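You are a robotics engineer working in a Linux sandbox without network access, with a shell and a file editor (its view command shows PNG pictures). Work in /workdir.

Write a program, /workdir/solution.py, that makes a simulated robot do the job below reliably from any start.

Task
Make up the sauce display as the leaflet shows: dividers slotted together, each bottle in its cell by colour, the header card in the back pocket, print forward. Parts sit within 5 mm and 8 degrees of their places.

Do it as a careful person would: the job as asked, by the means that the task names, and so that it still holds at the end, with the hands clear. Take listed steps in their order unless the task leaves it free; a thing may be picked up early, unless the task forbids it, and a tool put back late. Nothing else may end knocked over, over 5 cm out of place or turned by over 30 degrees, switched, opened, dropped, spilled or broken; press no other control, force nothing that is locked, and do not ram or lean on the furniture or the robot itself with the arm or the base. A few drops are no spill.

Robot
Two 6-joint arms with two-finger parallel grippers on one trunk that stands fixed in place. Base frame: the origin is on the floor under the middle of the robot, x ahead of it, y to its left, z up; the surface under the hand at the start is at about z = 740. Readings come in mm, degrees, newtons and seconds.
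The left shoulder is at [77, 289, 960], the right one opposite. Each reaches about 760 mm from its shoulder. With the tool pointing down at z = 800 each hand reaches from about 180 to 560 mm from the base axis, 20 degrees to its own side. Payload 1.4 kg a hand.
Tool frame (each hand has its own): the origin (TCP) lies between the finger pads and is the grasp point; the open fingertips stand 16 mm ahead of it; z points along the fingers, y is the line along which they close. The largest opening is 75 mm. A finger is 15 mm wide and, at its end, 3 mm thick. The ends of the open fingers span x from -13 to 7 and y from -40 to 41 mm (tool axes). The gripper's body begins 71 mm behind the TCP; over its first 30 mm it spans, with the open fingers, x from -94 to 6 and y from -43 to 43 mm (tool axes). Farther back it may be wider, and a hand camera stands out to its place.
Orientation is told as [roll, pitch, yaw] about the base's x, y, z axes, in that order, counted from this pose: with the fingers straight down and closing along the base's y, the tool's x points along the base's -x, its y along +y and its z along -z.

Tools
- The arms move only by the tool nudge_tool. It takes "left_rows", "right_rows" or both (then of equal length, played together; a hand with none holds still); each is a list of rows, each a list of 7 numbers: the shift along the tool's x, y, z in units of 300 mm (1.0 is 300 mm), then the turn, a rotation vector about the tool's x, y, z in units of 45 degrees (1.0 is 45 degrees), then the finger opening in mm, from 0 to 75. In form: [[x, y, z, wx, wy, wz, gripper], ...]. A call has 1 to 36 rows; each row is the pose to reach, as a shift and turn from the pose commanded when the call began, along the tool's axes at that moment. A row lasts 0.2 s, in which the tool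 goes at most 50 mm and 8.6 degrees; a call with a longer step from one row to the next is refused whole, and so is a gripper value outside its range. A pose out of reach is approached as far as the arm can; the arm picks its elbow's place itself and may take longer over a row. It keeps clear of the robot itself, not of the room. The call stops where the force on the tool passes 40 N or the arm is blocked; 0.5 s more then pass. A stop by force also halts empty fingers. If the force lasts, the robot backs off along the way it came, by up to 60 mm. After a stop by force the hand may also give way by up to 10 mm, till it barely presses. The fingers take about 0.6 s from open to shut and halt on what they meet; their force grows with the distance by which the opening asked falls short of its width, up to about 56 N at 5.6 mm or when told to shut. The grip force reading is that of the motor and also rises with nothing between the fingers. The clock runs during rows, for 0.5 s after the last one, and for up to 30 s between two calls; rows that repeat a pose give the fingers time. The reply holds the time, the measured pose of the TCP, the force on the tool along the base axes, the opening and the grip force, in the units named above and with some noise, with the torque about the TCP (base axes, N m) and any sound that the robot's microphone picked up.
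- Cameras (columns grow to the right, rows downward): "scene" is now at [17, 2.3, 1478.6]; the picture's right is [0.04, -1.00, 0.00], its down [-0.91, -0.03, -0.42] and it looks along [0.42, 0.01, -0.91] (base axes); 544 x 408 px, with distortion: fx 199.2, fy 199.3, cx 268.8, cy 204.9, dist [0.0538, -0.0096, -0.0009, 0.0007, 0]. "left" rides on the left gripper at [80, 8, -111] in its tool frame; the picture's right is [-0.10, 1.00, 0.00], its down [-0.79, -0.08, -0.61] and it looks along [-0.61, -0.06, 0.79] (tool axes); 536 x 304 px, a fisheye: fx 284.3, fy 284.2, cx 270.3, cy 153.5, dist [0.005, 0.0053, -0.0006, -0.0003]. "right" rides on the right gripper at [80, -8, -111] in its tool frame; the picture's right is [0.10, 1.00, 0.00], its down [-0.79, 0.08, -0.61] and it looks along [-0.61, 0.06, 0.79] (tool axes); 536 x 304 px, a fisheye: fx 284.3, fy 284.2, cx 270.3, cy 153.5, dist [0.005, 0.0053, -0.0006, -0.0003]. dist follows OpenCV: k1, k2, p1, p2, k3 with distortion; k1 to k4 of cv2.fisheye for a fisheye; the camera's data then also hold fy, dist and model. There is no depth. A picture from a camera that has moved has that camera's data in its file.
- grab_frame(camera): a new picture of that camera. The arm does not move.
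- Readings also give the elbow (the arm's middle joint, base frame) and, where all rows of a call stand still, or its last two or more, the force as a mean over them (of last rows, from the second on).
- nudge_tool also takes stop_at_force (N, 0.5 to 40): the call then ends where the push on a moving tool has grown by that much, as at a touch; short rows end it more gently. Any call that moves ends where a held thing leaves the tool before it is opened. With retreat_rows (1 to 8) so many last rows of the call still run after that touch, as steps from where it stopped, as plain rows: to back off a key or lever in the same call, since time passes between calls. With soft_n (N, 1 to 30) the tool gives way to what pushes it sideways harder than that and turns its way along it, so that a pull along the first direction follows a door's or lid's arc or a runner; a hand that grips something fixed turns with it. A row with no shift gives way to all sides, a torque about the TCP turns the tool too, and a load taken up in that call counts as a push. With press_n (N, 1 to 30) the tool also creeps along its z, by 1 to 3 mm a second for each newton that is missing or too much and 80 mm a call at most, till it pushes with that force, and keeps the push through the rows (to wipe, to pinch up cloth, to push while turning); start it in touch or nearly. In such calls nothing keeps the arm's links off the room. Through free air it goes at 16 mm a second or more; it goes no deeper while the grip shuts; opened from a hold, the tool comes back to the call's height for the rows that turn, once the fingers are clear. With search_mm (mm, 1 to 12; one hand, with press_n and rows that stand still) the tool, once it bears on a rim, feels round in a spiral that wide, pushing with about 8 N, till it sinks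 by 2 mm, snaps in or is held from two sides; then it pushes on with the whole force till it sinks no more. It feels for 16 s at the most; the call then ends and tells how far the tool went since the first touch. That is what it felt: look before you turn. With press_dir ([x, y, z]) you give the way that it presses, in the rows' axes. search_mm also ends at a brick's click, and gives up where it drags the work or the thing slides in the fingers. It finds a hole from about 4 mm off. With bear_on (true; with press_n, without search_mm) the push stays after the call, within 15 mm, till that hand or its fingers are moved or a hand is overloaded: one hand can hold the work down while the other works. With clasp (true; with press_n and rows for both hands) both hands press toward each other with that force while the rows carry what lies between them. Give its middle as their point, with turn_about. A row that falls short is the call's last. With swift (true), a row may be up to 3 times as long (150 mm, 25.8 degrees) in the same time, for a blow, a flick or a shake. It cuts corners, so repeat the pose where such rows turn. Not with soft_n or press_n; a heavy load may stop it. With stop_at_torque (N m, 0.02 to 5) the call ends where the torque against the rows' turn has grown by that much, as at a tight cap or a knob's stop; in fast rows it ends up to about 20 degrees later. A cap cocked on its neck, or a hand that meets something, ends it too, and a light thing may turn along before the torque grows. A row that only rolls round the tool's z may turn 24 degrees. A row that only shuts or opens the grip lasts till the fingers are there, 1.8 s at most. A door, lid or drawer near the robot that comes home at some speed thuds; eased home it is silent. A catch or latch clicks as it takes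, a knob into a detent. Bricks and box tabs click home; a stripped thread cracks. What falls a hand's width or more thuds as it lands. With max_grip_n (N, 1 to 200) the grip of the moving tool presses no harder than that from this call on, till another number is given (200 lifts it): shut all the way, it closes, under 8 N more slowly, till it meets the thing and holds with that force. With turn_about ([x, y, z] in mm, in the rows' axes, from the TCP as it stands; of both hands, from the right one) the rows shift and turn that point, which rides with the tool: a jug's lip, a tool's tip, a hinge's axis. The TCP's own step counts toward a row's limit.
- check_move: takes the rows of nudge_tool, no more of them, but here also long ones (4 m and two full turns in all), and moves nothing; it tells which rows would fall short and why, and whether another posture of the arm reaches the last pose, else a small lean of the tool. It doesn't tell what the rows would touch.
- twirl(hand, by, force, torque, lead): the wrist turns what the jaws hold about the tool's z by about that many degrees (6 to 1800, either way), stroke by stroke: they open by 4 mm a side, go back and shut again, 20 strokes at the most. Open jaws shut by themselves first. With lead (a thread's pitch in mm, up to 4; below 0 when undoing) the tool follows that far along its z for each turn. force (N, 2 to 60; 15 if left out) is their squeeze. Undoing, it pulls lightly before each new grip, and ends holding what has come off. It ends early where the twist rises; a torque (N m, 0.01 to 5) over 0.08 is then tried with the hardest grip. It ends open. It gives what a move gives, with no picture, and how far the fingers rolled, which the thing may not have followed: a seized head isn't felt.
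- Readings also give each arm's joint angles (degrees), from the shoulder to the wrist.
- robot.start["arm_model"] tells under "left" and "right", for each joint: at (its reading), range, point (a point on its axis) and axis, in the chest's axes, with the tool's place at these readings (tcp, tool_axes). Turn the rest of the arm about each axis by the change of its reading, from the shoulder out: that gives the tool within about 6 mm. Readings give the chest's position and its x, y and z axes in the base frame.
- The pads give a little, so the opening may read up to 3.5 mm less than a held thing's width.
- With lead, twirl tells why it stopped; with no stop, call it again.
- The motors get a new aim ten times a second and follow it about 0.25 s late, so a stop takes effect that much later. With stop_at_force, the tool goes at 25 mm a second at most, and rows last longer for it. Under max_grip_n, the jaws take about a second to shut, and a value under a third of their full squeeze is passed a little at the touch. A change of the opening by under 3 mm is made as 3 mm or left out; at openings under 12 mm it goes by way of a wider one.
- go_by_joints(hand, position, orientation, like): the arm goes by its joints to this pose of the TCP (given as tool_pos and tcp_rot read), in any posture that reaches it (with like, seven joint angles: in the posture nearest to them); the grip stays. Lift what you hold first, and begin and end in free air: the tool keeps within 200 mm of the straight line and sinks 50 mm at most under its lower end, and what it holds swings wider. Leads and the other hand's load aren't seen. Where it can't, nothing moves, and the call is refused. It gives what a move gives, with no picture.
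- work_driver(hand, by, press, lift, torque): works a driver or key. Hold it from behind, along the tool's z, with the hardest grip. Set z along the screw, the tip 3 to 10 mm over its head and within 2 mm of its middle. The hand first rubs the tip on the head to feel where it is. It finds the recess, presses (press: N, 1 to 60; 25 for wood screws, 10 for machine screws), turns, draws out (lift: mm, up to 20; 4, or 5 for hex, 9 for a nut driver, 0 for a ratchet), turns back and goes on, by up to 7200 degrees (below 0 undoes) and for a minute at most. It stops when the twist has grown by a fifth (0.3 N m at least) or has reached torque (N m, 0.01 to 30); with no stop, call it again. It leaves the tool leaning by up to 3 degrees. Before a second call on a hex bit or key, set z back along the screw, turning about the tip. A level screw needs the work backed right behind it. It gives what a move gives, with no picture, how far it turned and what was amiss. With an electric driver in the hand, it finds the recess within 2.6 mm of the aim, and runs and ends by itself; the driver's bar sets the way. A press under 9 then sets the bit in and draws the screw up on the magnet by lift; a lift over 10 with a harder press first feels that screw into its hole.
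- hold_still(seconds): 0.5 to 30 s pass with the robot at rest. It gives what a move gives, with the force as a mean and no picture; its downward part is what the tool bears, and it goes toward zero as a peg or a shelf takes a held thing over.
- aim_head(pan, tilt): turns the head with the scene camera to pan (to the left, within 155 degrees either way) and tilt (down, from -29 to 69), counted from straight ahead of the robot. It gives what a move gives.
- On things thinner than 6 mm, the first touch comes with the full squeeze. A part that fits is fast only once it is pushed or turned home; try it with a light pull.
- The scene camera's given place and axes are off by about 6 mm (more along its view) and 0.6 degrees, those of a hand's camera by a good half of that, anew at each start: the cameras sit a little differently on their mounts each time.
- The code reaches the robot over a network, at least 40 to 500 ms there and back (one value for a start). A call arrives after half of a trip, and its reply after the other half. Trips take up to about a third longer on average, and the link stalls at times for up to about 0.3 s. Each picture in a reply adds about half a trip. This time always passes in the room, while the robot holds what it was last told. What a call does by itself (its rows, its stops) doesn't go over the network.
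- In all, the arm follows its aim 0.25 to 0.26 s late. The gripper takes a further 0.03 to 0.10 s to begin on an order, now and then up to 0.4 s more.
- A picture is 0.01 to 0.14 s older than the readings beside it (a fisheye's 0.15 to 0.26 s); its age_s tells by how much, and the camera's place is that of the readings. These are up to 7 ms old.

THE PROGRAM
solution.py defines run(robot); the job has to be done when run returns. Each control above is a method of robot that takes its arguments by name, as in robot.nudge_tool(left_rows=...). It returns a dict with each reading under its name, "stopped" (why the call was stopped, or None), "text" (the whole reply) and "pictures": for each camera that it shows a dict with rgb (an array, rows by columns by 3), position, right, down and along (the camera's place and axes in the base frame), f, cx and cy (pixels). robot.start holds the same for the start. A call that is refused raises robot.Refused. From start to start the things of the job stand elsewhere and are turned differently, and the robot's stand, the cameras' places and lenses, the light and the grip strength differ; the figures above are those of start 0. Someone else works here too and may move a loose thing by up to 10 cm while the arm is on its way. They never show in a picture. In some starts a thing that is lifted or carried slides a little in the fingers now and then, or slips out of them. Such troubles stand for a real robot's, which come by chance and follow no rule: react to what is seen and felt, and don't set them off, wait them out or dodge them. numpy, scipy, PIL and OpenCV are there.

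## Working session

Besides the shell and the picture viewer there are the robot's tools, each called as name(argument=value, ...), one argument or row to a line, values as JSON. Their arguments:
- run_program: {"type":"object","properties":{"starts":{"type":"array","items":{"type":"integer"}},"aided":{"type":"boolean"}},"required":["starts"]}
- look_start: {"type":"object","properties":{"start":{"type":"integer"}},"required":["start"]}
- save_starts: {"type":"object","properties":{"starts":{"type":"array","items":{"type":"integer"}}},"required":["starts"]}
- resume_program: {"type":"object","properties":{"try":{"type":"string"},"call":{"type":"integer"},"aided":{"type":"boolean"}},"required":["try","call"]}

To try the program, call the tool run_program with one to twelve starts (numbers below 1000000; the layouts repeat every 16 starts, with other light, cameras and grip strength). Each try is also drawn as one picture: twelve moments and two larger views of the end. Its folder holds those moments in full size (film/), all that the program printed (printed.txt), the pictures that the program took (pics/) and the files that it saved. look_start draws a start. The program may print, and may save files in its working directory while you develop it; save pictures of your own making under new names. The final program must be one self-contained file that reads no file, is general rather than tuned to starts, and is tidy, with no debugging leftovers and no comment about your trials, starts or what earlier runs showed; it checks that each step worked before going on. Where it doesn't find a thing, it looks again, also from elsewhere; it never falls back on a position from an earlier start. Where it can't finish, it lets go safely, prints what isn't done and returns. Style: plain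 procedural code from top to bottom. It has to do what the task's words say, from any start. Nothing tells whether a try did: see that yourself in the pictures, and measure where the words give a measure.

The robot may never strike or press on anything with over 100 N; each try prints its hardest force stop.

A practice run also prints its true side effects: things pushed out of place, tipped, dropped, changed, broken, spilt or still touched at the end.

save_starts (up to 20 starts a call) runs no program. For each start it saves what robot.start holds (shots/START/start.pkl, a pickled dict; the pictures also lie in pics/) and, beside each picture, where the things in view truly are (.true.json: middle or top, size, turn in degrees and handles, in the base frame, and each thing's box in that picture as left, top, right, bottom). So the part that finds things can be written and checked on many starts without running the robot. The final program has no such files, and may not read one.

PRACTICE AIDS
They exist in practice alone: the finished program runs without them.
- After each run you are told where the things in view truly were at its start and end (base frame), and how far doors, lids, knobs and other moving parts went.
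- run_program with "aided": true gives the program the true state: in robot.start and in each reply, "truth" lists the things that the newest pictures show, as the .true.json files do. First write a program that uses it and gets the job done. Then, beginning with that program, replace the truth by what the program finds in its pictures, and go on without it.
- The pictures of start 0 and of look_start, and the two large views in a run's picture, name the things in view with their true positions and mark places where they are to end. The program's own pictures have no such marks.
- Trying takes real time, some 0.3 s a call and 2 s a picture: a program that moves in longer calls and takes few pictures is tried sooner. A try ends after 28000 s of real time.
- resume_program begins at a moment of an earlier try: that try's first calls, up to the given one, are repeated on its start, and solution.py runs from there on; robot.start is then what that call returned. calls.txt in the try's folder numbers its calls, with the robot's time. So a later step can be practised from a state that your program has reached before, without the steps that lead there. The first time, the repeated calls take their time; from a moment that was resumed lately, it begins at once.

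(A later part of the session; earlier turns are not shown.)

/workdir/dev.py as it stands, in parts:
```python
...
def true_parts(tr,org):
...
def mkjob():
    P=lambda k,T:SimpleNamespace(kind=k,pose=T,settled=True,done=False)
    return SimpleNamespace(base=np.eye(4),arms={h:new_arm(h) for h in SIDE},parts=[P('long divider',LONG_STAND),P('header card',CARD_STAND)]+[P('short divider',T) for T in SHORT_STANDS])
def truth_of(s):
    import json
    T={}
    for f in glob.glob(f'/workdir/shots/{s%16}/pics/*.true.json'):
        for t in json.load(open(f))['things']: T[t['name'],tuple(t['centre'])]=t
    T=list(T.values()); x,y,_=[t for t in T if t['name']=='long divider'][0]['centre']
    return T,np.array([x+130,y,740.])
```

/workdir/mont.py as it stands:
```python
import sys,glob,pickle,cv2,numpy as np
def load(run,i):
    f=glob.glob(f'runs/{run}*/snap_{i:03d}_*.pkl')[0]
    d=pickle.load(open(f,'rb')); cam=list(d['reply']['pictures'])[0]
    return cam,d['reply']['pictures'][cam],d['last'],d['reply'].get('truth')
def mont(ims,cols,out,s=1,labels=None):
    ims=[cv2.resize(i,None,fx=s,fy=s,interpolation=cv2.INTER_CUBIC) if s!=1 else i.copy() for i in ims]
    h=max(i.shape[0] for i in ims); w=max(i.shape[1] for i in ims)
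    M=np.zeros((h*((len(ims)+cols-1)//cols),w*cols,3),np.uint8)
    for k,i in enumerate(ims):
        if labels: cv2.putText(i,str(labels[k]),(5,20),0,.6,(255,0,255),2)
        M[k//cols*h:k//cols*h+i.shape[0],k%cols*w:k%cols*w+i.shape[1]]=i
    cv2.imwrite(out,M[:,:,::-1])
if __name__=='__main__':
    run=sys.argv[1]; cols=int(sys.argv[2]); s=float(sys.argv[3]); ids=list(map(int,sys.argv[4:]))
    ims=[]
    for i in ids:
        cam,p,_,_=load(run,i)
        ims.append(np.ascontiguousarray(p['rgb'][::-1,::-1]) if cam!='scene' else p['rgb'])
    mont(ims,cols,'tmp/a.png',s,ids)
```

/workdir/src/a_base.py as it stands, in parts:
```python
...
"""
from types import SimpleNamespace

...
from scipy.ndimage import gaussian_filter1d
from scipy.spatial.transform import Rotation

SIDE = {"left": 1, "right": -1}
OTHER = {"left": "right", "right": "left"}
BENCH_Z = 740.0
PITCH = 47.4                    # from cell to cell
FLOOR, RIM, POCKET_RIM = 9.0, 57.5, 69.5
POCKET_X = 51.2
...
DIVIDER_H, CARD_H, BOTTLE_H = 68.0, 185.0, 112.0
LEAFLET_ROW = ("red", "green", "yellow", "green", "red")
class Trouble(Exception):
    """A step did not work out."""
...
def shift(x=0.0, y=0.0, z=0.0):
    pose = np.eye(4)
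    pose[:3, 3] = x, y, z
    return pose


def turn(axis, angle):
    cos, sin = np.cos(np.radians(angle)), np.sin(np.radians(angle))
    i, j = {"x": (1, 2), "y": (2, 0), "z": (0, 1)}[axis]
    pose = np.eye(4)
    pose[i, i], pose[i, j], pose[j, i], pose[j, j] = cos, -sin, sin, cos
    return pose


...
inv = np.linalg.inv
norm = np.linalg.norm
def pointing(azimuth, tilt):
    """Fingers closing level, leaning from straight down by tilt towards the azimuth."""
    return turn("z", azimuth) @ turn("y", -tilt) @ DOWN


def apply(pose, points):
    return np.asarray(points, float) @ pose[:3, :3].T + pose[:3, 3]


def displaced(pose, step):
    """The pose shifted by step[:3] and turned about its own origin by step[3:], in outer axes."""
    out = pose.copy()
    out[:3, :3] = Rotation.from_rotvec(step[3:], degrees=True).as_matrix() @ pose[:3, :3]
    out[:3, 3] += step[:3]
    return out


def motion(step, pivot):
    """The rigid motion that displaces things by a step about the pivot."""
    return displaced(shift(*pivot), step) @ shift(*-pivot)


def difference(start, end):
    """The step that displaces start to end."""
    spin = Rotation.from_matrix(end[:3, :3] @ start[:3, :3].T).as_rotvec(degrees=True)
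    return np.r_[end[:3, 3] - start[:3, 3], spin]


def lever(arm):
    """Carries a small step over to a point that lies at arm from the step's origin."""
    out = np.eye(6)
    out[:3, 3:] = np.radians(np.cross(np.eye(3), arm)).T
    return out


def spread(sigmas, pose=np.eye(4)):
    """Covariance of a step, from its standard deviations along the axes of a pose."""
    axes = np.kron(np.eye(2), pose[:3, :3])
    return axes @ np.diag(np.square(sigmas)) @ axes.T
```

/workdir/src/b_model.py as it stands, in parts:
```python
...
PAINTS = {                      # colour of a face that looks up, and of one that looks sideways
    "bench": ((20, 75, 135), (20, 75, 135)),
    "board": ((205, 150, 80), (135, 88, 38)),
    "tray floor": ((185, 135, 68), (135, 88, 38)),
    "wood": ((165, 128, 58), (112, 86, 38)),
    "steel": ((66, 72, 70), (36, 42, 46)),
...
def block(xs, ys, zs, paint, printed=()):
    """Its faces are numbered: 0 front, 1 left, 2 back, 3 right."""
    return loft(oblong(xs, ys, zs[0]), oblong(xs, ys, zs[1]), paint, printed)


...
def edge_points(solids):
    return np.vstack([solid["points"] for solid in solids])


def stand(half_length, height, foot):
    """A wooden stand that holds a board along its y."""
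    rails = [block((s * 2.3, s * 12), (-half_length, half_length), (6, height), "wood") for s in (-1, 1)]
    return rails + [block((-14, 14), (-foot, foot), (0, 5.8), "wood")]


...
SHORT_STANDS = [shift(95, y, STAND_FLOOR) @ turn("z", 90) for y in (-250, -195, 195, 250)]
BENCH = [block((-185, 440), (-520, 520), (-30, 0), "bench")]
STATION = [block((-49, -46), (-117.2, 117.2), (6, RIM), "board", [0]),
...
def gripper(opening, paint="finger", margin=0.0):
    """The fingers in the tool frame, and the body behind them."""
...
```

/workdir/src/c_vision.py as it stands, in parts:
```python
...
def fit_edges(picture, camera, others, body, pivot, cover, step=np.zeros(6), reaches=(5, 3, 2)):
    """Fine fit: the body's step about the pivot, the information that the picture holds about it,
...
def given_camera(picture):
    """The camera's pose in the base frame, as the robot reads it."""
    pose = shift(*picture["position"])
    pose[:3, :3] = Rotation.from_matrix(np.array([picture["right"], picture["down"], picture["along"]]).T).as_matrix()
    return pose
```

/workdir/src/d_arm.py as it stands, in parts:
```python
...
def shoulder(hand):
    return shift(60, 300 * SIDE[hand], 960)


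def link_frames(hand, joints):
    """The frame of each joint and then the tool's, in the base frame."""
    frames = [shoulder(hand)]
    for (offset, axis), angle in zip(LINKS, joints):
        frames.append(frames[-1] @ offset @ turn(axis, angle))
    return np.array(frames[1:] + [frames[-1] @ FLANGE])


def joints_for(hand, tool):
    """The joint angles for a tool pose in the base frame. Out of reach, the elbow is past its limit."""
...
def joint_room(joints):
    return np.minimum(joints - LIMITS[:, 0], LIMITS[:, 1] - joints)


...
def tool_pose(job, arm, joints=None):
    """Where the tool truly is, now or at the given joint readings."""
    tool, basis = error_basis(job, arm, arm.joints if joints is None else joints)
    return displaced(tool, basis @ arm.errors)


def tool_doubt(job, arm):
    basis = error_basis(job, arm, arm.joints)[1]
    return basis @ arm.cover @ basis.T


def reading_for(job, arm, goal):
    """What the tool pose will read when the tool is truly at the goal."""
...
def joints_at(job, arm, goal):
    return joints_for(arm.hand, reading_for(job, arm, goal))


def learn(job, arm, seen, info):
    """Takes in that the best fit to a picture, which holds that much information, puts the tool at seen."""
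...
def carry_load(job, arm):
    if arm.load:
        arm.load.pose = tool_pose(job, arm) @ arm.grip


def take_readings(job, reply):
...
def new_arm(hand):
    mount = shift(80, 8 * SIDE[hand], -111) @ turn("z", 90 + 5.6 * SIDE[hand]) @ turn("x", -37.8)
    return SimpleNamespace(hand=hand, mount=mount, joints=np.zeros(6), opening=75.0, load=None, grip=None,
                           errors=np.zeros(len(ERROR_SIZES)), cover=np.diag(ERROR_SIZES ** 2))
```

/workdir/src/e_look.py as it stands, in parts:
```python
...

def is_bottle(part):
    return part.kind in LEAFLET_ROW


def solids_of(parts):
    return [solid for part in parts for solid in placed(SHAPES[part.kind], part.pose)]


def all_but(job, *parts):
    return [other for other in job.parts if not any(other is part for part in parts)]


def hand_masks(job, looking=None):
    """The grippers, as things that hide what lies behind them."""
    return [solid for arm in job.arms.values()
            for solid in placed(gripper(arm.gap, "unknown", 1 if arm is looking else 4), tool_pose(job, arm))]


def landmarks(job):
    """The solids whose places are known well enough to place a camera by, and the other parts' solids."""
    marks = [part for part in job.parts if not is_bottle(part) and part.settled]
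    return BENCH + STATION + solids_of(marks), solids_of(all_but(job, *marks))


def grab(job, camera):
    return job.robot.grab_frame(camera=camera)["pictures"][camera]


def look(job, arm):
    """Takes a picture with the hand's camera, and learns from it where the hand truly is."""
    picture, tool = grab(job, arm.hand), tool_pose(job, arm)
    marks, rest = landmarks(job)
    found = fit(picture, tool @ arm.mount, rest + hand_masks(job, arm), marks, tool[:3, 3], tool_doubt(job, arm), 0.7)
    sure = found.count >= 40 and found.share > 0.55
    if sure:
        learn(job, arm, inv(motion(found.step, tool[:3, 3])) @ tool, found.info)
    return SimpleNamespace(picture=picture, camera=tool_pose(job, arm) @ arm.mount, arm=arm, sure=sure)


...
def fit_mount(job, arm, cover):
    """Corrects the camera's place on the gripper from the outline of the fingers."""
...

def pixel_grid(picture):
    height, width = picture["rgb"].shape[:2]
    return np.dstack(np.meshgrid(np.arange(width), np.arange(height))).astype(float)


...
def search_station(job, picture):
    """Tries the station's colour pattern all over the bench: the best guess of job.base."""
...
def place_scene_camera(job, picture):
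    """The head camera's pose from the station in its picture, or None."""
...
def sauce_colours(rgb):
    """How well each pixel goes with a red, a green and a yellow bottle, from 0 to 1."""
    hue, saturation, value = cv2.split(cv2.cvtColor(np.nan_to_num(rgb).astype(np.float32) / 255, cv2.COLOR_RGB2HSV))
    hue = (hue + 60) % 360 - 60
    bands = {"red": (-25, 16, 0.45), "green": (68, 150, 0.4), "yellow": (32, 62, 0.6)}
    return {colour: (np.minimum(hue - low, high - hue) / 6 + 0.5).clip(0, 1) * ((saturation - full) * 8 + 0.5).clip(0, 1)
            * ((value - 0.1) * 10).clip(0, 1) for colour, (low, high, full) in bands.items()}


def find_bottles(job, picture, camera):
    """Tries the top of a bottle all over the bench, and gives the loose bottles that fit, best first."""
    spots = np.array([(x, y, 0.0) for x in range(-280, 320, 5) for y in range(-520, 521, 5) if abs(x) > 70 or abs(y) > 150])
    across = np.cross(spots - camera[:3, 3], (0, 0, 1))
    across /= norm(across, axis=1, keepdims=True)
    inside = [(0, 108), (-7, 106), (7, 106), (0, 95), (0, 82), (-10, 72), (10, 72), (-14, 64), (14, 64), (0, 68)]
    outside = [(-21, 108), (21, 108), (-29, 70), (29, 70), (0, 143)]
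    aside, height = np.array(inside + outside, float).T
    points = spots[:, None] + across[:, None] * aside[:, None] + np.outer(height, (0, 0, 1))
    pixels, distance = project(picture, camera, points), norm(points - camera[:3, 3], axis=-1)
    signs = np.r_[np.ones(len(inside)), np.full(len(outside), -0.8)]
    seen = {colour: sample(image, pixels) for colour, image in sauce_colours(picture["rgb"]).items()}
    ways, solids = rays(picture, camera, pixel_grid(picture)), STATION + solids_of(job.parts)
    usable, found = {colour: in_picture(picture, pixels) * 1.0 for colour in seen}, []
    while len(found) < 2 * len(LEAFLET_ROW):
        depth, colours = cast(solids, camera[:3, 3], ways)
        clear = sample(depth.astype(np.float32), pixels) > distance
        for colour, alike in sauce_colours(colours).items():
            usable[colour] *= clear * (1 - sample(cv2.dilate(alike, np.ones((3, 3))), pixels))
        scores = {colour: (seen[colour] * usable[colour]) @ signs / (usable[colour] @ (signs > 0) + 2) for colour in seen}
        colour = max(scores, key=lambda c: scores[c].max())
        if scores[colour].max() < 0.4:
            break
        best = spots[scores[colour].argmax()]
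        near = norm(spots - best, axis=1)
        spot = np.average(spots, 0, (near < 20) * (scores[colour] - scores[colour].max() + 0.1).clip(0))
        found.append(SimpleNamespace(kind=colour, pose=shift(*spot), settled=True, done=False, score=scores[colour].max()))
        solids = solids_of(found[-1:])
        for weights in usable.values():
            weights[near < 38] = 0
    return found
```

View /workdir/tmp/a.png

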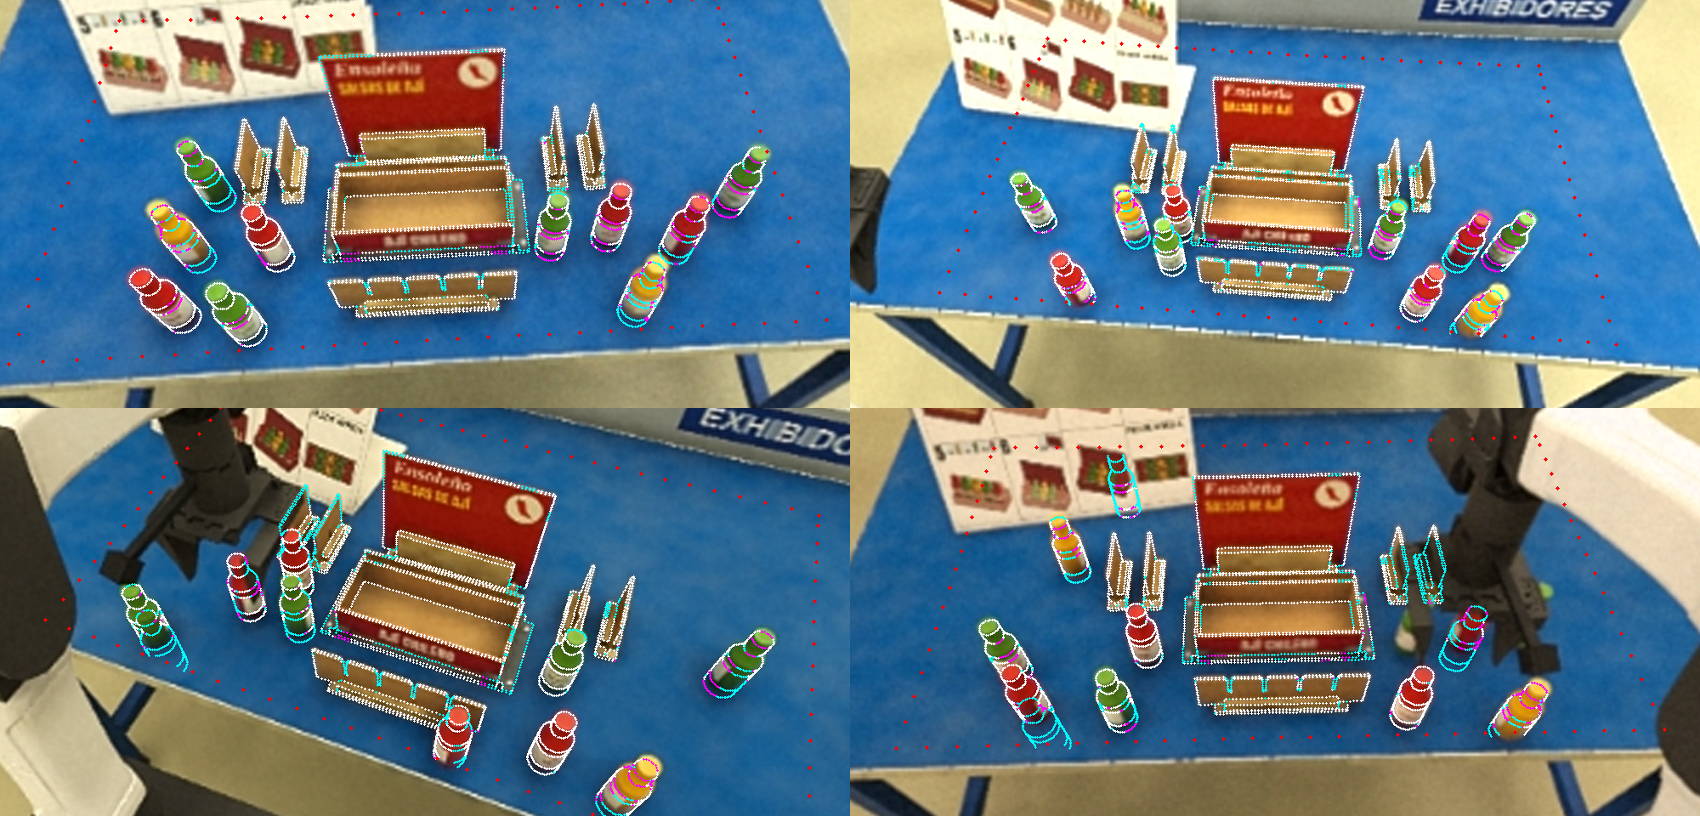

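```bash
cd /workdir && python3 - <<'EOF'
s=open('src/e_look.py').read()
s=s.replace('"yellow": (32, 62, 0.6)','"yellow": (32, 64, 0.47)')
s=s.replace('''        for colour, alike in sauce_colours(colours).items():
''','''        if found:
            colours[depth < 1e4] = PAINTS[found[-1].kind][0]
        for colour, alike in sauce_colours(colours).items():
''')
s=s.replace("if scores[colour].max() < 0.4:","if scores[colour].max() < 0.5:")
open('src/e_look.py','w').write(s)
s=open('src/b_model.py').read()
s=s.replace("block((-185, 440), (-520, 520)","block((-190, 440), (-650, 650)")
open('src/b_model.py','w').write(s)
EOF
python3 t17.py | grep -v "\["
cat > t18.py <<'EOF'
from dev import *
import dev
def one(s):
    D=pickle.load(open(f'runs/006_start{s}/log.pkl','rb')); T,org=truth_of(s); st=D['start']
    job=mkjob(); job.base=shift(*-(org+[6,-5,0])); take_readings(job,st); rec={h:[] for h in SIDE}; out=[]
    job.parts+=[SimpleNamespace(kind=k,pose=x,settled=True,done=False) for k,x in true_parts(T,org) if k in LEAFLET_ROW]
    for h,a in job.arms.items():
        dev.grab=lambda job,c:st['pictures'][c]
        c=fit_mount(job,a,spread([2.2,2.2,4.2,.3,.3,.3],a.mount)); out.append(f'{h} mount {difference(new_arm(h).mount,a.mount)} {np.sqrt(np.diag(c))}')
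    t=time.time(); n=0
    for e in D['log']:
        take_readings(job,e['r'])
        if not e['pic']: continue
        a=job.arms[e['h']]; dev.grab=lambda job,c:e['pic']; before=tool_pose(job,a); sd=np.sqrt(np.diag(tool_doubt(job,a)))
        v=look(job,a); n+=1; rec[e['h']].append(np.r_[difference(before,tool_pose(job,a)),sd,v.sure,np.sqrt(np.diag(tool_doubt(job,a)))])
    out.append(f'{(time.time()-t)/n:.2f} s per look')
    for h in SIDE:
        r=np.array(rec[h]); out.append(f'{s} {h} sure {r[:,12].mean():.2f} first {norm(r[:8,:3],axis=1)}\n   rms {np.sqrt((r[6:,:6]**2).mean(0))} sd {r[6:,6:12].mean(0)} post {r[6:,13:].mean(0)} max {abs(r[6:,:6]).max(0)}')
    return '\n'.join(out)
from multiprocessing import Pool
print('\n'.join(Pool(2).map(one,[12,2,13])))
EOF
python3 t18.py
```

```text
    r0.83/2 r0.83/1 r0.83/2 g0.83/3 y0.83/4 g0.83/1 y0.83/4 g0.83/5 g0.82/6 r0.81/14
    r0.83/2 r0.83/1 g0.83/3 g0.83/1 g0.83/4 y0.83/2 y0.83/5 y0.53/238
    r0.83/2 r0.83/4 r0.83/1 y0.83/8 g0.83/2 r0.83/3 g0.83/7 y0.82/4 g0.82/4 g0.81/4
    r0.83/1 g0.83/1 g0.83/4 y0.83/3 g0.83/2 r0.76/10 y0.66/268 y0.61/311 y0.65/316 y0.66/278
    r0.83/3 r0.83/1 r0.83/1 g0.83/1 g0.83/7 y0.83/10 r0.83/1 g0.83/4 g0.83/3 y0.82/10
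    r0.83/2 r0.83/3 r0.83/6 g0.83/3 y0.83/8 g0.83/8 g0.83/3 y0.82/6 g0.82/4 y0.52/264
    r0.83/4 r0.83/3 y0.83/10 y0.83/9 r0.83/3 r0.83/8 g0.82/3 g0.82/5 g0.81/5 g0.79/5
    r0.83/1 r0.83/2 r0.83/1 r0.83/6 g0.83/8 g0.83/5 y0.83/9 y0.83/5 g0.83/2 g0.83/3
    r0.83/3 r0.83/1 r0.83/0 g0.83/4 g0.83/4 g0.83/1 g0.83/6 y0.83/4 y0.67/136 r0.65/3
    r0.83/4 r0.83/4 r0.83/2 g0.83/5 y0.83/16 y0.83/12 g0.83/7 g0.83/1 g0.83/3 r0.75/9
    r0.83/1 r0.83/2 r0.83/4 g0.83/3 g0.83/3 g0.83/5 y0.83/10 r0.72/24 y0.65/198 y0.58/124
    r0.83/1 r0.83/2 g0.83/1 y0.83/9 r0.83/3 r0.83/7 y0.83/9 g0.83/6 g0.83/3 g0.82/4
    r0.83/0 r0.83/2 g0.83/2 g0.83/5 y0.83/3 y0.66/2 g0.57/13
    r0.83/2 r0.83/3 r0.83/2 g0.83/4 g0.83/7 y0.83/7 g0.83/5 y0.82/9 r0.76/27 g0.64/22
    r0.83/1 r0.83/2 r0.83/2 g0.83/4 y0.83/5 g0.83/3 y0.83/4 r0.70/31 r0.52/323 y0.52/205
    r0.83/0 r0.83/1 r0.83/2 g0.83/1 g0.83/4 g0.83/0 g0.83/4 y0.83/1 y0.83/4 r0.67/4
left mount [-3.25  1.54  5.75 -0.1   0.06 -0.06] [0.39 0.69 0.5  0.18 0.21 0.23]
right mount [ 0.82 -1.08 -1.39  0.21  0.1  -0.09] [0.43 0.7  0.51 0.18 0.23 0.24]
0.11 s per look
12 left sure 1.00 first [7.93 5.9  0.26 0.16 0.96 6.14 0.31 0.82]
   rms [0.37 0.54 0.47 0.07 0.06 0.1 ] sd [0.49 0.5  0.46 0.1  0.12 0.1 ] post [0.18 0.21 0.22 0.05 0.05 0.04] max [1.24 1.69 2.59 0.22 0.14 0.29]
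12 right sure 1.00 first [9.36 4.52 1.38 0.23 0.11 0.84 0.63 0.38]
   rms [0.34 0.69 0.61 0.14 0.08 0.11] sd [0.51 0.5  0.54 0.1  0.12 0.1 ] post [0.18 0.18 0.19 0.04 0.05 0.04] max [1.03 2.51 3.68 0.86 0.43 0.26]
left mount [-3.5   0.38 -0.34 -0.07 -0.17 -0.01] [0.39 0.7  0.48 0.18 0.21 0.23]
right mount [-2.8   1.8   2.86 -0.57  0.03  0.26] [0.42 0.7  0.55 0.19 0.22 0.23]
0.12 s per look
2 left sure 1.00 first [8.03 9.74 1.1  0.41 1.   0.63 0.97 0.15]
   rms [0.31 0.63 0.22 0.06 0.03 0.1 ] sd [0.44 0.49 0.45 0.09 0.11 0.09] post [0.15 0.18 0.18 0.05 0.04 0.04] max [0.82 1.49 0.6  0.18 0.09 0.24]
2 right sure 1.00 first [8.51 5.87 1.08 0.46 0.17 0.92 0.3  0.05]
   rms [0.4  0.66 0.29 0.06 0.05 0.13] sd [0.52 0.56 0.5  0.11 0.12 0.1 ] post [0.19 0.2  0.22 0.05 0.05 0.04] max [1.54 2.12 0.88 0.22 0.17 0.41]
left mount [-5.98 -0.54  7.04 -0.1  -0.08  0.05] [0.38 0.7  0.45 0.18 0.21 0.23]
right mount [ 1.84 -2.23 -4.52 -0.03 -0.15  0.16] [0.42 0.69 0.54 0.18 0.22 0.23]
0.12 s per look
13 left sure 1.00 first [8.13 4.12 0.21 0.96 0.32 2.53 0.14 0.07]
   rms [0.33 0.65 0.26 0.1  0.04 0.11] sd [0.46 0.49 0.45 0.09 0.11 0.09] post [0.16 0.19 0.19 0.04 0.05 0.04] max [1.03 1.73 1.13 0.37 0.13 0.28]
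13 right sure 0.98 first [ 0.   12.8   0.16  0.21  1.34  1.89  0.44  0.59]
   rms [0.49 0.61 0.25 0.09 0.07 0.09] sd [0.53 0.56 0.5  0.1  0.12 0.1 ] post [0.18 0.21 0.22 0.05 0.05 0.04] max [2.42 2.54 0.83 0.36 0.32 0.25]
```

```bash
cd /workdir && cat > src/f_move.py <<'EOF'
# ---------------------------------------------------------------- moving

HAND_BALLS = [(x, y, -84, 20) for x in (-76, -44, -12) for y in (-30, 0, 30)]
HAND_BALLS += [(-44, 0, -120, 34), (-44, 0, -166, 42), (20, 0, -125, 12), (50, 0, -122, 14), (86, 0, -119, 24)]


@cache
def hand_balls(opening):
    """Balls (x, y, z, radius) that cover a hand, in its tool frame."""
    tips = edge_points(gripper(opening))[::4]
    carriers = [(x, s * (opening / 2 + 12), -58, 14) for x in (-7, -35, -60) for s in (-1, 1)]
    return np.vstack([np.c_[tips, np.ones(len(tips))], carriers, HAND_BALLS])


def arm_balls(job, arm, joints, opening):
    """Balls that cover the forearm, the hand and what it holds, in the bench frame."""
    balls = hand_balls(round(opening))
    if arm.load:
        outline = apply(arm.grip, edge_points(SHAPES[arm.load.kind])[::5])
        balls = np.vstack([balls, np.c_[outline, np.ones(len(outline))]])
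    elbow, wrist = (job.base @ link_frames(arm.hand, joints))[2:4, :3, 3]
    return np.vstack([np.c_[apply(tool_pose(job, arm, joints), balls[:, :3]), balls[:, 3]],
                      np.c_[np.linspace(elbow, wrist, 6), np.full(6, 55)]])


def obstacles(job, arm, *ignored):
    """The solids and the other arm's balls, which this arm has to keep clear of."""
    other = job.arms[OTHER[arm.hand]]
    solids = BENCH + STATION + solids_of(all_but(job, arm.load, *ignored))
    return SimpleNamespace(solids=solids, middles=np.array([s["middle"] for s in solids]),
                           radii=np.array([s["radius"] for s in solids]), balls=arm_balls(job, other, other.joints, other.opening))


def clearance(balls, around):
    least = min(40, (cdist(balls[:, :3], around.balls[:, :3]) - balls[:, 3:] - around.balls[:, 3]).min() - 10)
    near = cdist(around.middles, balls[:, :3]) - around.radii[:, None] - balls[:, 3] < least
    for i in np.flatnonzero(near.any(1)):
        solid, some = around.solids[i], balls[near[i]]
        least = min(least, ((some[:, :3] @ solid["normals"].T - solid["offsets"]).max(1) - some[:, 3]).min())
    return least


def strain(job, arm, poses, opening, around):
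    """How close the poses come to the joints' limits and to obstacles; infinite if one can't be taken."""
    postures = [joints_at(job, arm, pose) for pose in poses]
    rooms = np.array([joint_room(joints) for joints in postures])
    if rooms.min() < 2:
        return np.inf
    free = min(clearance(arm_balls(job, arm, joints, opening), around) for joints in postures)
    return np.exp(-rooms.min(0) / (8, 8, 14, 8, 14, 25)).sum() + 2 * np.exp(-free / 8) if free > 1 else np.inf


def play(job, arm, aims, **options):
    """Sends the arm through these commanded poses."""
    for first in range(0, len(aims), 36):
        batch = aims[first:first + 36]
        steps = [difference(np.eye(4), inv(arm.aim) @ aim) / np.repeat([300, 45], 3) for aim in batch]
        reply = job.robot.nudge_tool(**{arm.hand + "_rows": [[*step.tolist(), float(arm.opening)] for step in steps]}, **options)
        take_readings(job, reply)
        arm.aim = batch[-1]
        why = reply["stopped"] or ("out of reach" in reply["text"] and "out of reach")
        if why:
            arm.aim = arm.reading
            raise Trouble(f"the {arm.hand} arm stopped: {why}")


def gently(count):
    """Shares of a way, row by row: a soft start, a soft end and a rest."""
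    shares = np.arange(1, np.ceil(count) + 2) / (np.ceil(count) + 1)
    return np.r_[shares ** 2 * (3 - 2 * shares), 1]


def ease(job, arm, goal, start=None, pace=20):
    """Moves straight by the way from start to goal. Without a start, that also makes up for the arm's lag."""
    step = difference(arm.reading if start is None else reading_for(job, arm, start), reading_for(job, arm, goal))
    play(job, arm, [displaced(arm.aim, step * share) for share in gently(max(norm(step[:3]) / pace, norm(step[3:]) / 4))])


def miss(job, arm, goal):
    """How far the tool, or the foot of what it holds, is from where the goal would put it."""
    foot = arm.grip if arm.load else np.eye(4)
    step = difference(tool_pose(job, arm) @ foot, goal @ foot)
    return max(norm(step[:3]), 1.5 * norm(step[3:]))


def settle(job, arm, goal, within):
    for _ in range(5):
        if miss(job, arm, goal) < within:
            return
        ease(job, arm, goal)


def leg_length(arm, start, end):
    """The rows that a move by the joints needs."""
    tools = [link_frames(arm.hand, joints)[-1] for joints in np.linspace(start, end, 7)]
    steps = np.array([difference(a, b) for a, b in zip(tools, tools[1:])])
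    return 6 * max(norm(steps[:, :3], axis=1).max() / 30, norm(steps[:, 3:], axis=1).max() / 5.2)


def detours(arm, joints):
    """The posture itself, and those with the tool raised and drawn in towards the shoulder."""
    tool, inward = link_frames(arm.hand, joints)[-1], turn("z", joints[0])[:3, 0] * -1
    others = [joints_for(arm.hand, shift(*(inward * back + (0, 0, rise))) @ tool)
              for rise in (0, 30, 70, 120, 180) for back in (0, 50, 130) if rise or back]
    return [joints] + [other for other in others if joint_room(other).min() > 2]


def find_route(job, arm, end):
    """The shortest clear way to a posture by two detours at the most: a list of postures, or None."""
    around, opening = obstacles(job, arm), max(arm.gap, arm.opening)
    ends = [(tool_pose(job, arm, q)[:3, 3], clearance(arm_balls(job, arm, q, opening), around)) for q in (arm.joints, end)]

    @cache
    def clear(start, stop):
        for joints in np.linspace(start, stop, int(2 * leg_length(arm, start, stop)) + 2):
            at = tool_pose(job, arm, joints)[:3, 3]
            needed = min(18, *(free - 3 + 0.15 * norm(at - spot) for spot, free in ends))
            if clearance(arm_balls(job, arm, joints, opening), around) < needed:
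                return False
        return True

    routes = [np.array([arm.joints, a, b, end]) for a in detours(arm, arm.joints) for b in detours(arm, end)]
    for route in sorted(routes, key=lambda r: norm(np.diff(r, axis=0) * (2, 2, 2, 1, 1, 0.5), axis=1).sum()):
        if all(clear(tuple(route[i]), tuple(route[i + 1])) for i in (0, 2, 1)):
            return route
    return None


def follow(job, arm, route):
    for start, end in zip(route, route[1:]):
        if norm(end - start) > 0.1:
            lag = difference(link_frames(arm.hand, start)[-1], arm.aim)
            rows = leg_length(arm, start, end) + norm(lag[:3]) / 20 + norm(lag[3:]) / 4
            play(job, arm, [displaced(link_frames(arm.hand, start + (end - start) * share)[-1], lag * (1 - share)) for share in gently(rows)])


def travel(job, arm, end):
    route = find_route(job, arm, end)
    if route is None:
        raise Trouble(f"no clear way for the {arm.hand} arm")
    follow(job, arm, route)


def set_fingers(job, arm, opening, **options):
    arm.opening = opening
    play(job, arm, [arm.aim] * 2, **options)


def parked(arm):
    """The posture that keeps the arm out of the head camera's view of the bench."""
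    return joints_for(arm.hand, shift(200, 530 * SIDE[arm.hand], 1020) @ pointing(30 * SIDE[arm.hand], 10))


EOF
cat > src/g_job.py <<'EOF'
# ---------------------------------------------------------------- getting to know the station

def new_part(kind, pose):
    return SimpleNamespace(kind=kind, pose=pose, settled=True, done=False)


def head_pictures(job):
    """The head camera's picture as it stands, then with the head turned this way and that."""
    yield grab(job, "scene")
    for pan, tilt in ((0, 55), (25, 50), (-25, 50)):
        take_readings(job, job.robot.aim_head(pan=pan, tilt=tilt))
        yield grab(job, "scene")


def find_station(job):
    for picture in head_pictures(job):
        job.base = search_station(job, picture)
        camera = place_scene_camera(job, picture)
        if camera is not None:
            tray = given_camera(picture) @ inv(camera)
            job.base = inv(shift(*tray[:2, 3], BENCH_Z) @ turn("z", np.degrees(np.arctan2(tray[1, 0], tray[0, 0]))))
            return
    raise Trouble("the tray is not to be seen")


def survey(job):
    """Parks the arms and finds the bottles that are still to go in."""
    for arm in job.arms.values():
        travel(job, arm, parked(arm))
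    job.parts = [part for part in job.parts if part.done or not is_bottle(part)]
    left = {colour: 2 * LEAFLET_ROW.count(colour) - sum(part.kind == colour for part in job.parts) for colour in LEAFLET_ROW}
    best = []
    for picture in head_pictures(job):
        camera = place_scene_camera(job, picture)
        if camera is not None:
            best = max(best, find_bottles(job, picture, camera, left), key=len)
            if len(best) == sum(left.values()):
                break
    job.parts += best


def viewpoint(arm, target, azimuth, distance, height, aside, tilt):
    """The tool pose whose camera has the target beside the fingers, seen along the azimuth."""
    side = SIDE[arm.hand]
    tool = pointing(-side * (azimuth - aside), tilt)
    eye = apply(shift(*target[:2]) @ turn("z", -side * azimuth), (-distance, 0, height))
    return shift(*(eye - (tool @ arm.mount)[:3, 3])) @ tool


def calibrate(job, arm):
    """Shows the hand's camera its fingers and the station, from several sides."""
    cover, sure = spread([2.2, 2.2, 4.2, 0.3, 0.3, 0.3], arm.mount), 0
    for opening, stance in ((75, (25, 240, 340, 0, 25)), (30, (50, 260, 290, 30, 35)), (55, (70, 250, 260, 0, 45)),
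                            (75, (20, 230, 270, 25, 15)), (40, (35, 300, 220, 0, 60))):
        pose = viewpoint(arm, (0, 40 * SIDE[arm.hand]), *stance)
        if strain(job, arm, [pose], 75, obstacles(job, arm)) < 2:
            arm.opening = opening
            travel(job, arm, joints_at(job, arm, pose))
            picture = grab(job, arm.hand)
            cover = fit_mount(arm, picture, cover)
            sure += place_hand(job, arm, picture).sure
    travel(job, arm, parked(arm))
    if sure < 2 or cover[1, 1] > 1.5:
        raise Trouble(f"the {arm.hand} hand's camera does not make out its fingers and the tray")


# ---------------------------------------------------------------- choosing how to take a part

BOARD = dict(width=3.0, opening=30, let_go=18, turns=(0, 180), skews=(0,), lift=30)
HANDLING = {
    "long divider": SimpleNamespace(**BOARD, entry=RIM - FLOOR, holds=[
        (shift(0, PITCH * k, 59) @ pointing(90, tilt), 0.08 * abs(k) + abs(tilt - 28) / 100) for k in range(-2, 3) for tilt in (15, 25, 35, 45)]),
    "short divider": SimpleNamespace(**BOARD, entry=DIVIDER_H, holds=[
        (shift(0, -23, 59) @ pointing(90, tilt), abs(tilt - 28) / 100) for tilt in (10, 20, 28, 36, 44, 52)]),
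    "header card": SimpleNamespace(width=3.0, opening=50, let_go=24, turns=(0,), skews=(0, 6, 12, 18), lift=62, entry=POCKET_RIM - FLOOR, holds=[
        (shift(0, -s * 80, CARD_H - 14) @ pointing(90 * s, tilt), tilt / 300) for s in (-1, 1) for tilt in (45, 55, 65, 72, 77, 81, 85, 89)])}
HANDLING.update(dict.fromkeys(LEAFLET_ROW, SimpleNamespace(
    width=24.7, opening=62, let_go=40, turns=range(-90, 91, 15), skews=(0,), lift=25, entry=DIVIDER_H, holds=[
        (shift(z=105) @ pointing(0, tilt), abs(tilt - 25) / 100) for tilt in (15, 25, 32, 39, 46, 53)])))
STAND_OFF, HOVER = 60, 25


def grasp_pose(part, hold, angle, skew):
    """The tool at its hold on the part, which is turned by an angle that leaves it the same.
    A skew swings the fingers round to reach farther; the part turns straight once it is free."""
    grasp = part.pose @ turn("z", angle) @ hold
    return displaced(grasp, np.r_[0, 0, 0, 0, 0, -skew * np.sign(grasp[1, 2])])


def best_seat(job, arm, kind, seat, grip, around):
    """The least strain of setting a part in, and its seat turned to suit."""
    way = HANDLING[kind]
    seats = [seat @ turn("z", angle) for angle in way.turns]
    return min(((strain(job, arm, [shift(z=rise) @ turned @ inv(grip) for rise in (0, way.entry + HOVER)], way.let_go, around), turned)
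                for turned in seats), key=lambda option: option[0])


def choose(job, kind, seat):
    """The part, arm and hold that bring a part of this kind to the seat with the least strain."""
    way, plans = HANDLING[kind], []
    for arm in job.arms.values():
        for hold, dislike in way.holds:
            placing, turned = best_seat(job, arm, kind, seat, inv(hold), obstacles(job, arm))
            for part in [part for part in job.parts if part.kind == kind and not part.done and placing < np.inf]:
                around = obstacles(job, arm, part)
                crossing = 2 * (part.pose[1, 3] * seat[1, 3] < -100) + (part.pose[1, 3] * SIDE[arm.hand] < -50) + (seat[1, 3] * SIDE[arm.hand] < -10) / 4
                for angle, skew in product(way.turns, way.skews):
                    grasp = grasp_pose(part, hold, angle, skew)
                    taking = strain(job, arm, [grasp, shift(z=way.lift) @ grasp, grasp @ shift(z=-STAND_OFF)], way.opening, around)
                    plans.append(SimpleNamespace(cost=placing + taking + dislike + crossing + skew / 20, arm=arm, part=part,
                                                 hold=hold, angle=angle, skew=skew, seat=turned))
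    plans = [plan for plan in plans if plan.cost < np.inf]
    if not plans:
        raise Trouble("no such part is to be seen within reach")
    return min(plans, key=lambda plan: plan.cost)


def watch(job, helper, plan):
    """Brings the free hand to where its camera sees the seat, clear of the working arm."""
    around, way = obstacles(job, helper), HANDLING[plan.part.kind]
    work = [grasp_pose(plan.part, plan.hold, plan.angle, plan.skew)] + [shift(z=rise) @ plan.seat @ plan.hold for rise in (0, way.entry + 80)]
    around.balls = np.vstack([arm_balls(job, plan.arm, joints_at(job, plan.arm, pose), 75) for pose in work]) + (0, 0, 0, 15)
    options = []
    for azimuth, distance, aside in product((35, 50, 65, 80), (210, 250, 300), (-35, 35)):
        pose = viewpoint(helper, plan.seat[:3, 3], azimuth, distance, 90 + 0.6 * distance, aside, 30)
        options.append((strain(job, helper, [pose], 75, around) + abs(azimuth - 60) / 60 + distance / 200, pose))
    cost, pose = min(options, key=lambda option: option[0])
    if cost == np.inf:
        raise Trouble(f"no place for the {helper.hand} hand to watch from")
    helper.opening = 75
    travel(job, helper, joints_at(job, helper, pose))


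# ---------------------------------------------------------------- taking a part and setting it in

def find_part(job, arm, part):
    """Looks closely at a part that waits on the bench or in its stand."""
    sigmas = [12, 12, 1.5, 0.3, 0.3, 0.01] if is_bottle(part) else [0.7, 4, 0.7, 0.3, 0.7, 0.3]
    for looking in (arm, job.arms[OTHER[arm.hand]]):
        if fit_part(job, look(job, looking), part, spread(sigmas, part.pose)) is not None:
            return
    raise Trouble("the part is not where it was")


def take(job, plan):
    arm, part, way = plan.arm, plan.part, HANDLING[plan.part.kind]
    arm.opening = way.opening
    travel(job, arm, joints_at(job, arm, grasp_pose(part, plan.hold, plan.angle, plan.skew) @ shift(z=-STAND_OFF)))
    for back in (32, 0):
        find_part(job, arm, part)
        grasp = grasp_pose(part, plan.hold, plan.angle, plan.skew)
        ease(job, arm, grasp @ shift(z=-back))
    settle(job, arm, grasp, 1.0)
    set_fingers(job, arm, 0, max_grip_n=30)
    if abs(arm.gap - way.width) > 5 + plan.skew:
        raise Trouble("the fingers missed the part")
    tool = tool_pose(job, arm)
    off = difference(np.eye(4), inv(tool) @ part.pose @ turn("z", plan.angle) @ plan.hold)
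    arm.load, arm.grip, part.settled = part, displaced(np.eye(4), off * (1, 0, 1, 0, 1, 0)) @ inv(plan.hold), False
    ease(job, arm, shift(z=way.lift) @ tool, tool, pace=10)


def sight_load(job, arm):
    """Measures with both hands' cameras how the part sits in the fingers."""
    part, views = arm.load, [look(job, arm), look(job, job.arms[OTHER[arm.hand]])]
    tool = tool_pose(job, arm)
    carry = lever(pivot_of(part) - tool[:3, 3])
    for slide in (1.5, 8):
        cover, seen = carry @ spread([slide, 0.7, slide, 0.5, slide, 0.5], tool) @ carry.T, False
        for view in views:
            after = fit_part(job, view, part, cover)
            cover, seen = (cover if after is None else after) + carry @ tool_doubt(job, arm) @ carry.T, seen or after is not None
        if seen:
            arm.grip = inv(tool) @ part.pose
            return
    raise Trouble("the part is not to be seen in the fingers")


def lower(job, arm, seat, rises):
    """Lowers the part step by step through these heights over its seat; False if something holds it up."""
    for above, rise in zip(rises, rises[1:]):
        ease(job, arm, shift(z=rise) @ seat @ inv(arm.grip), shift(z=above) @ seat @ inv(arm.grip), pace=8)
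        if arm.load.pose[2, 3] - seat[2, 3] > max(rise, 0) + 4:
            return False
    return True


def set_in(job, arm, seat):
    part, entry = arm.load, HANDLING[arm.load.kind].entry
    travel(job, arm, joints_at(job, arm, shift(z=entry + HOVER) @ seat @ inv(arm.grip)))
    for _ in range(4):
        for gap in (12, 4):
            sight_load(job, arm)
            ease(job, arm, shift(z=entry + gap) @ seat @ inv(arm.grip))
            settle(job, arm, shift(z=entry + gap) @ seat @ inv(arm.grip), 0.7)
        ease(job, arm, shift(z=entry + 1) @ seat @ inv(arm.grip))
        if lower(job, arm, seat, np.linspace(entry + 1, -3, 7)):
            sight_load(job, arm)
            if part.pose[2, 3] - seat[2, 3] < 2.5:
                return
        tool = tool_pose(job, arm)
        ease(job, arm, shift(z=seat[2, 3] + entry + HOVER - part.pose[2, 3]) @ tool, tool_pose(job, arm, joints_for(arm.hand, arm.aim)))
    raise Trouble("the part does not go in")


def let_go(job, arm):
    part, arm.load = arm.load, None
    set_fingers(job, arm, HANDLING[part.kind].let_go)
    tool = tool_pose(job, arm)
    ease(job, arm, shift(z=45) @ tool, tool, pace=12)


def check_seated(job, part, seat):
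    cover, seen = spread([2, 2, 1, 1.5, 1.5, 1], part.pose), False
    for arm in job.arms.values():
        after = fit_part(job, look(job, arm), part, cover)
        cover, seen = cover if after is None else after, seen or after is not None
    off = difference(seat @ shift(z=HEIGHTS[part.kind] / 2), part.pose @ shift(z=HEIGHTS[part.kind] / 2))
    if not seen or norm(off[:3]) > 4.5 or norm(off[3:5]) > 7:
        raise Trouble("the part does not stand in its place")
    part.done = part.settled = True


def put(job, kind, seat):
    survey(job)
    plan = choose(job, kind, seat)
    watch(job, job.arms[OTHER[plan.arm.hand]], plan)
    take(job, plan)
    set_in(job, plan.arm, plan.seat)
    let_go(job, plan.arm)
    check_seated(job, plan.part, plan.seat)


# ---------------------------------------------------------------- the job

def leaflet_steps():
    """What goes where, in the leaflet's order."""
    steps = [("long divider", 0, 0)] + [("short divider", 0, SLOTS[i]) for i in (1, 0, 2, 3)]
    steps += [(LEAFLET_ROW[i], x, (2 - i) * PITCH) for x in (PITCH / 2, -PITCH / 2) for i in (2, 1, 3, 0, 4)]
    return steps + [("header card", POCKET_X, 0)]


def seat_of(job, kind, x, y):
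    """The place of a part in the tray. The cells go with the long divider, which has some play."""
    along = job.parts[0].pose[1, 3] if job.parts[0].done and kind != "header card" else 0
    return shift(x, y + along * (0.5 if abs(y) > 90 else 1), FLOOR) @ turn("z", 90 * (kind == "short divider"))


def set_up(robot):
    parts = [new_part("long divider", LONG_STAND), new_part("header card", CARD_STAND)] + [new_part("short divider", pose) for pose in SHORT_STANDS]
    job = SimpleNamespace(robot=robot, base=np.eye(4), arms={hand: new_arm(hand) for hand in SIDE}, parts=parts)
    take_readings(job, robot.start)
    for arm in job.arms.values():
        arm.aim = arm.reading
        follow(job, arm, [arm.joints, joints_for(arm.hand, shift(z=max(0, 1010 - arm.reading[2, 3])) @ arm.reading), parked(arm)])
    find_station(job)
    survey(job)
    for arm in job.arms.values():
        calibrate(job, arm)
    return job


def run(robot):
    job = set_up(robot)
    for kind, x, y in leaflet_steps()[sum(part.done for part in job.parts):]:
        put(job, kind, seat_of(job, kind, x, y))
    for arm in job.arms.values():
        travel(job, arm, parked(arm))
EOF
python3 - <<'EOF'
s=open('src/a_base.py').read()
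s=s.replace("from types import SimpleNamespace","from functools import cache\nfrom itertools import product\nfrom types import SimpleNamespace")
s=s.replace("from scipy.spatial.transform","from scipy.spatial.distance import cdist\nfrom scipy.spatial.transform")
open('src/a_base.py','w').write(s)
s=open('src/e_look.py').read()
old=s[s.index('def look('):s.index('def pixel_grid')]
s=s.replace(old,'''def place_hand(job, arm, picture):
    """Learns from a picture of the hand's camera where the hand truly is, and gives that view."""
    tool = tool_pose(job, arm)
    marks, rest = landmarks(job)
    found = fit(picture, tool @ arm.mount, rest + hand_masks(job, arm), marks, tool[:3, 3], tool_doubt(job, arm), 0.7)
    sure = found.count >= 40 and found.share > 0.55
    if sure:
        learn(job, arm, inv(motion(found.step, tool[:3, 3])) @ tool, found.info)
    return SimpleNamespace(picture=picture, camera=tool_pose(job, arm) @ arm.mount, arm=arm, sure=sure)


def look(job, arm):
    return place_hand(job, arm, grab(job, arm.hand))


def pivot_of(part):
    return apply(part.pose, (0, 0, HEIGHTS[part.kind] / 2))


def fit_part(job, view, part, cover, enough=0.4):
    """Moves the part to where the view shows it. Gives the covariance that remains, or None if it isn't there."""
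    others = BENCH + STATION + solids_of(all_but(job, part)) + hand_masks(job, view.arm)
    found = fit(view.picture, view.camera, others, solids_of([part]), pivot_of(part), cover, enough + 0.15)
    if found.count < 15 or found.share < enough:
        return None
    part.pose = motion(found.step, pivot_of(part)) @ part.pose
    return inv(inv(cover) + found.info)


def fit_mount(arm, picture, cover):
    """Corrects the camera's place on the gripper from the outline of the fingers; gives the covariance that remains."""
    picture = dict(picture, rgb=np.repeat(picture["rgb"].max(2, keepdims=True), 3, 2).clip(0, 130))
    backdrop = [block((-3000, 3000), (-3000, 3000), (150, 160), "backdrop"), block((-210, -200), (-3000, 3000), (-3000, 3000), "backdrop")]
    pivot = arm.mount[:3, 3]
    found = fit_edges(picture, arm.mount, backdrop, gripper(arm.gap), pivot, cover, reaches=(18, 14, 8, 4, 2))
    if found.share < 0.6:
        return cover
    arm.mount = inv(motion(found.step, pivot)) @ arm.mount
    return inv(inv(cover) + found.info)


''')
s=s.replace('''def find_bottles(job, picture, camera):
    """Tries the top of a bottle all over the bench, and gives the loose bottles that fit, best first."""''','''def find_bottles(job, picture, camera, wanted):
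    """Tries the top of a bottle all over the bench, and gives the best fits, of each colour as many as wanted."""''')
s=s.replace("while len(found) < 2 * len(LEAFLET_ROW):","while len(found) < sum(wanted.values()):")
s=s.replace("colour = max(scores, key=lambda c: scores[c].max())","colour = max((c for c in scores if sum(part.kind == c for part in found) < wanted[c]), key=lambda c: scores[c].max())")
s=s.replace("SimpleNamespace(kind=colour, pose=shift(*spot), settled=True, done=False, score=scores[colour].max())","new_part(colour, shift(*spot))")
s=s.replace('def is_bottle(','''def new_part(kind, pose):
    return SimpleNamespace(kind=kind, pose=pose, settled=True, done=False)


def is_bottle(''')
open('src/e_look.py','w').write(s)
s=open('src/g_job.py').read()
s=s.replace('''def new_part(kind, pose):
    return SimpleNamespace(kind=kind, pose=pose, settled=True, done=False)


''','')
open('src/g_job.py','w').write(s)
EOF
cat > t19.py <<'EOF'
# offline planning check with true positions and a perfect robot
from dev import *
import dev
def fake_play(job,arm,aims,**o):
    prev=arm.aim
    for a in aims:
        d=difference(prev,a); assert norm(d[:3])<50 and norm(d[3:])<8.6,d; prev=a
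        assert joint_room(joints_for(arm.hand,a)).min()>0,joints_for(arm.hand,a)
    job.rows+=len(aims)+2.5; arm.aim=arm.reading=aims[-1]; arm.joints=joints_for(arm.hand,arm.aim); arm.gap=arm.opening if arm.opening else job.w; carry_load(job,arm)
dev.play=fake_play; dev.find_part=lambda *a:0; dev.sight_load=lambda *a:0
def one(s):
    T,org=truth_of(s); job=mkjob(); job.base=shift(*-org); job.rows=0; out=[f'L{s} {org[:2]}']; t=time.time()
    job.parts+=[new_part(k,x) for k,x in true_parts(T,org) if k in LEAFLET_ROW]
    for a in job.arms.values(): a.joints=parked(a); a.aim=a.reading=link_frames(a.hand,a.joints)[-1]; a.gap=75
    out.append('cal '+''.join(str(int(strain(job,a,[viewpoint(a,(0,40*SIDE[a.hand]),*st)],75,obstacles(job,a))<2)) for a in job.arms.values() for st in ((25,240,340,0,25),(50,260,290,30,35),(70,250,260,0,45),(20,230,270,25,15),(35,300,220,0,60))))
    for kind,x,y in leaflet_steps():
        try:
            for a in job.arms.values(): travel(job,a,parked(a))
            p=choose(job,kind,seat_of(job,kind,x,y)); job.w=HANDLING[kind].width
            out.append(f"{kind[0]}{p.arm.hand[0].upper()}{np.degrees(np.arccos(-p.hold[2,2])):.0f}{'s%d'%p.skew if p.skew else ''}:{p.cost:.1f}")
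            watch(job,job.arms[OTHER[p.arm.hand]],p); take(job,p); set_in(job,p.arm,p.seat); let_go(job,p.arm); p.part.done=True; p.part.pose=p.seat
        except (Trouble,AssertionError) as e:
            import traceback; out.append(f'!!{kind} {e!r} {[f.name for f in traceback.extract_tb(e.__traceback__)][1:3]}'); break
    return ' '.join(out)+f' [{time.time()-t:.0f}s, {job.rows*.2:.0f}s]'
from multiprocessing import Pool
print('\n'.join(Pool(2).map(one,list(map(int,sys.argv[1:])) or range(16),1)))
EOF
time python3 t19.py
```

```text
L0 [465.   0.] cal 1111111111 lR25:0.4 !!long divider Trouble('no clear way for the right arm') ['set_in', 'travel'] [1s, 16s]
L1 [515. 100.] cal 1111111111 lL35:0.7 sR36:2.2 sL28:3.9 sL20:2.4 !!short divider Trouble('no such part is to be seen within reach') ['choose'] [4s, 182s]
L2 [515.  50.] cal 1111111111 lL35:0.6 !!long divider Trouble('no clear way for the left arm') ['set_in', 'travel'] [1s, 16s]
L3 [515. 100.] cal 1111111111 lL35:0.7 sR36:2.2 sR36:2.0 sL36:1.6 sL36:1.9 yL32:0.4 gL39:0.7 gR46:1.0 rL39:0.8 rR46:0.7 yR46:0.7 gL25:0.9 gR46:1.0 rL25:1.0 rR46:1.0 hR89s6:1.6 [24s, 727s]
L4 [465. 150.] cal 1111111111 lL25:0.6 sR36:2.6 sR28:2.9 sL36:2.1 sL20:2.3 yL25:0.3 gL32:0.6 gR39:0.9 rL32:0.7 rR39:0.6 yR46:0.8 gL25:1.0 gR39:1.1 rL25:1.0 rR32:1.0 hR85:1.1 [26s, 720s]
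L5 [515.   0.] cal 1111111111 lR35:1.1 !!long divider Trouble('no clear way for the right arm') ['set_in', 'travel'] [1s, 16s]
L6 [565.   0.] cal 1111111111 !!long divider Trouble('no such part is to be seen within reach') ['choose'] [0s, 0s]
L7 [515.   0.] cal 1111111111 lL35:0.6 !!long divider Trouble('no clear way for the left arm') ['set_in', 'travel'] [1s, 17s]
L8 [515. 150.] cal 1111111111 lL25:0.7 !!long divider Trouble('no clear way for the left arm') ['set_in', 'travel'] [1s, 17s]
L9 [515. -50.] cal 1111111111 lR25:0.7 !!long divider Trouble('no clear way for the right arm') ['set_in', 'travel'] [1s, 16s]
L10 [465. 150.] cal 1111111111 lL25:0.6 sR36:2.6 sR28:2.0 sL28:1.8 sL36:1.9 yL25:0.3 gL32:0.6 gR39:0.8 rL32:0.7 rR39:0.6 yR46:0.8 gL25:1.0 gR39:1.1 rL25:1.0 rR32:1.0 hR85:1.1 [25s, 720s]
L11 [515.   0.] cal 1111111111 lR35:0.9 !!long divider Trouble('no clear way for the right arm') ['set_in', 'travel'] [1s, 17s]
L12 [465.   0.] cal 1111111111 lR35:0.5 sR36:1.7 sR28:1.8 sL36:1.6 sL28:1.9 yR32:0.4 gL32:0.6 gR39:0.5 rL39:0.6 rR32:0.6 yL25:0.4 gL25:1.0 gR25:1.0 rL25:1.0 rR25:1.0 hL72s6:1.6 [28s, 709s]
L13 [515.   0.] cal 1111111111 lL35:0.7 !!long divider Trouble('no clear way for the left arm') ['set_in', 'travel'] [1s, 16s]
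L14 [565. -50.] cal 1111111111 lR35:2.5 !!long divider Trouble('no clear way for the right arm') ['set_in', 'travel'] [1s, 18s]
L15 [465. 100.] cal 1111111111 lL25:0.5 sR28:2.1 sR20:2.6 sL28:1.8 sL20:2.3 yL25:0.4 gL32:0.7 gR39:0.6 rL25:0.6 rR39:0.6 yR39:0.7 gL25:0.9 gR46:1.1 rL25:1.0 rR32:1.0 hR81:1.2 [25s, 707s]
real	1m24.075s
user	2m21.248s
sys	0m1.352s
```

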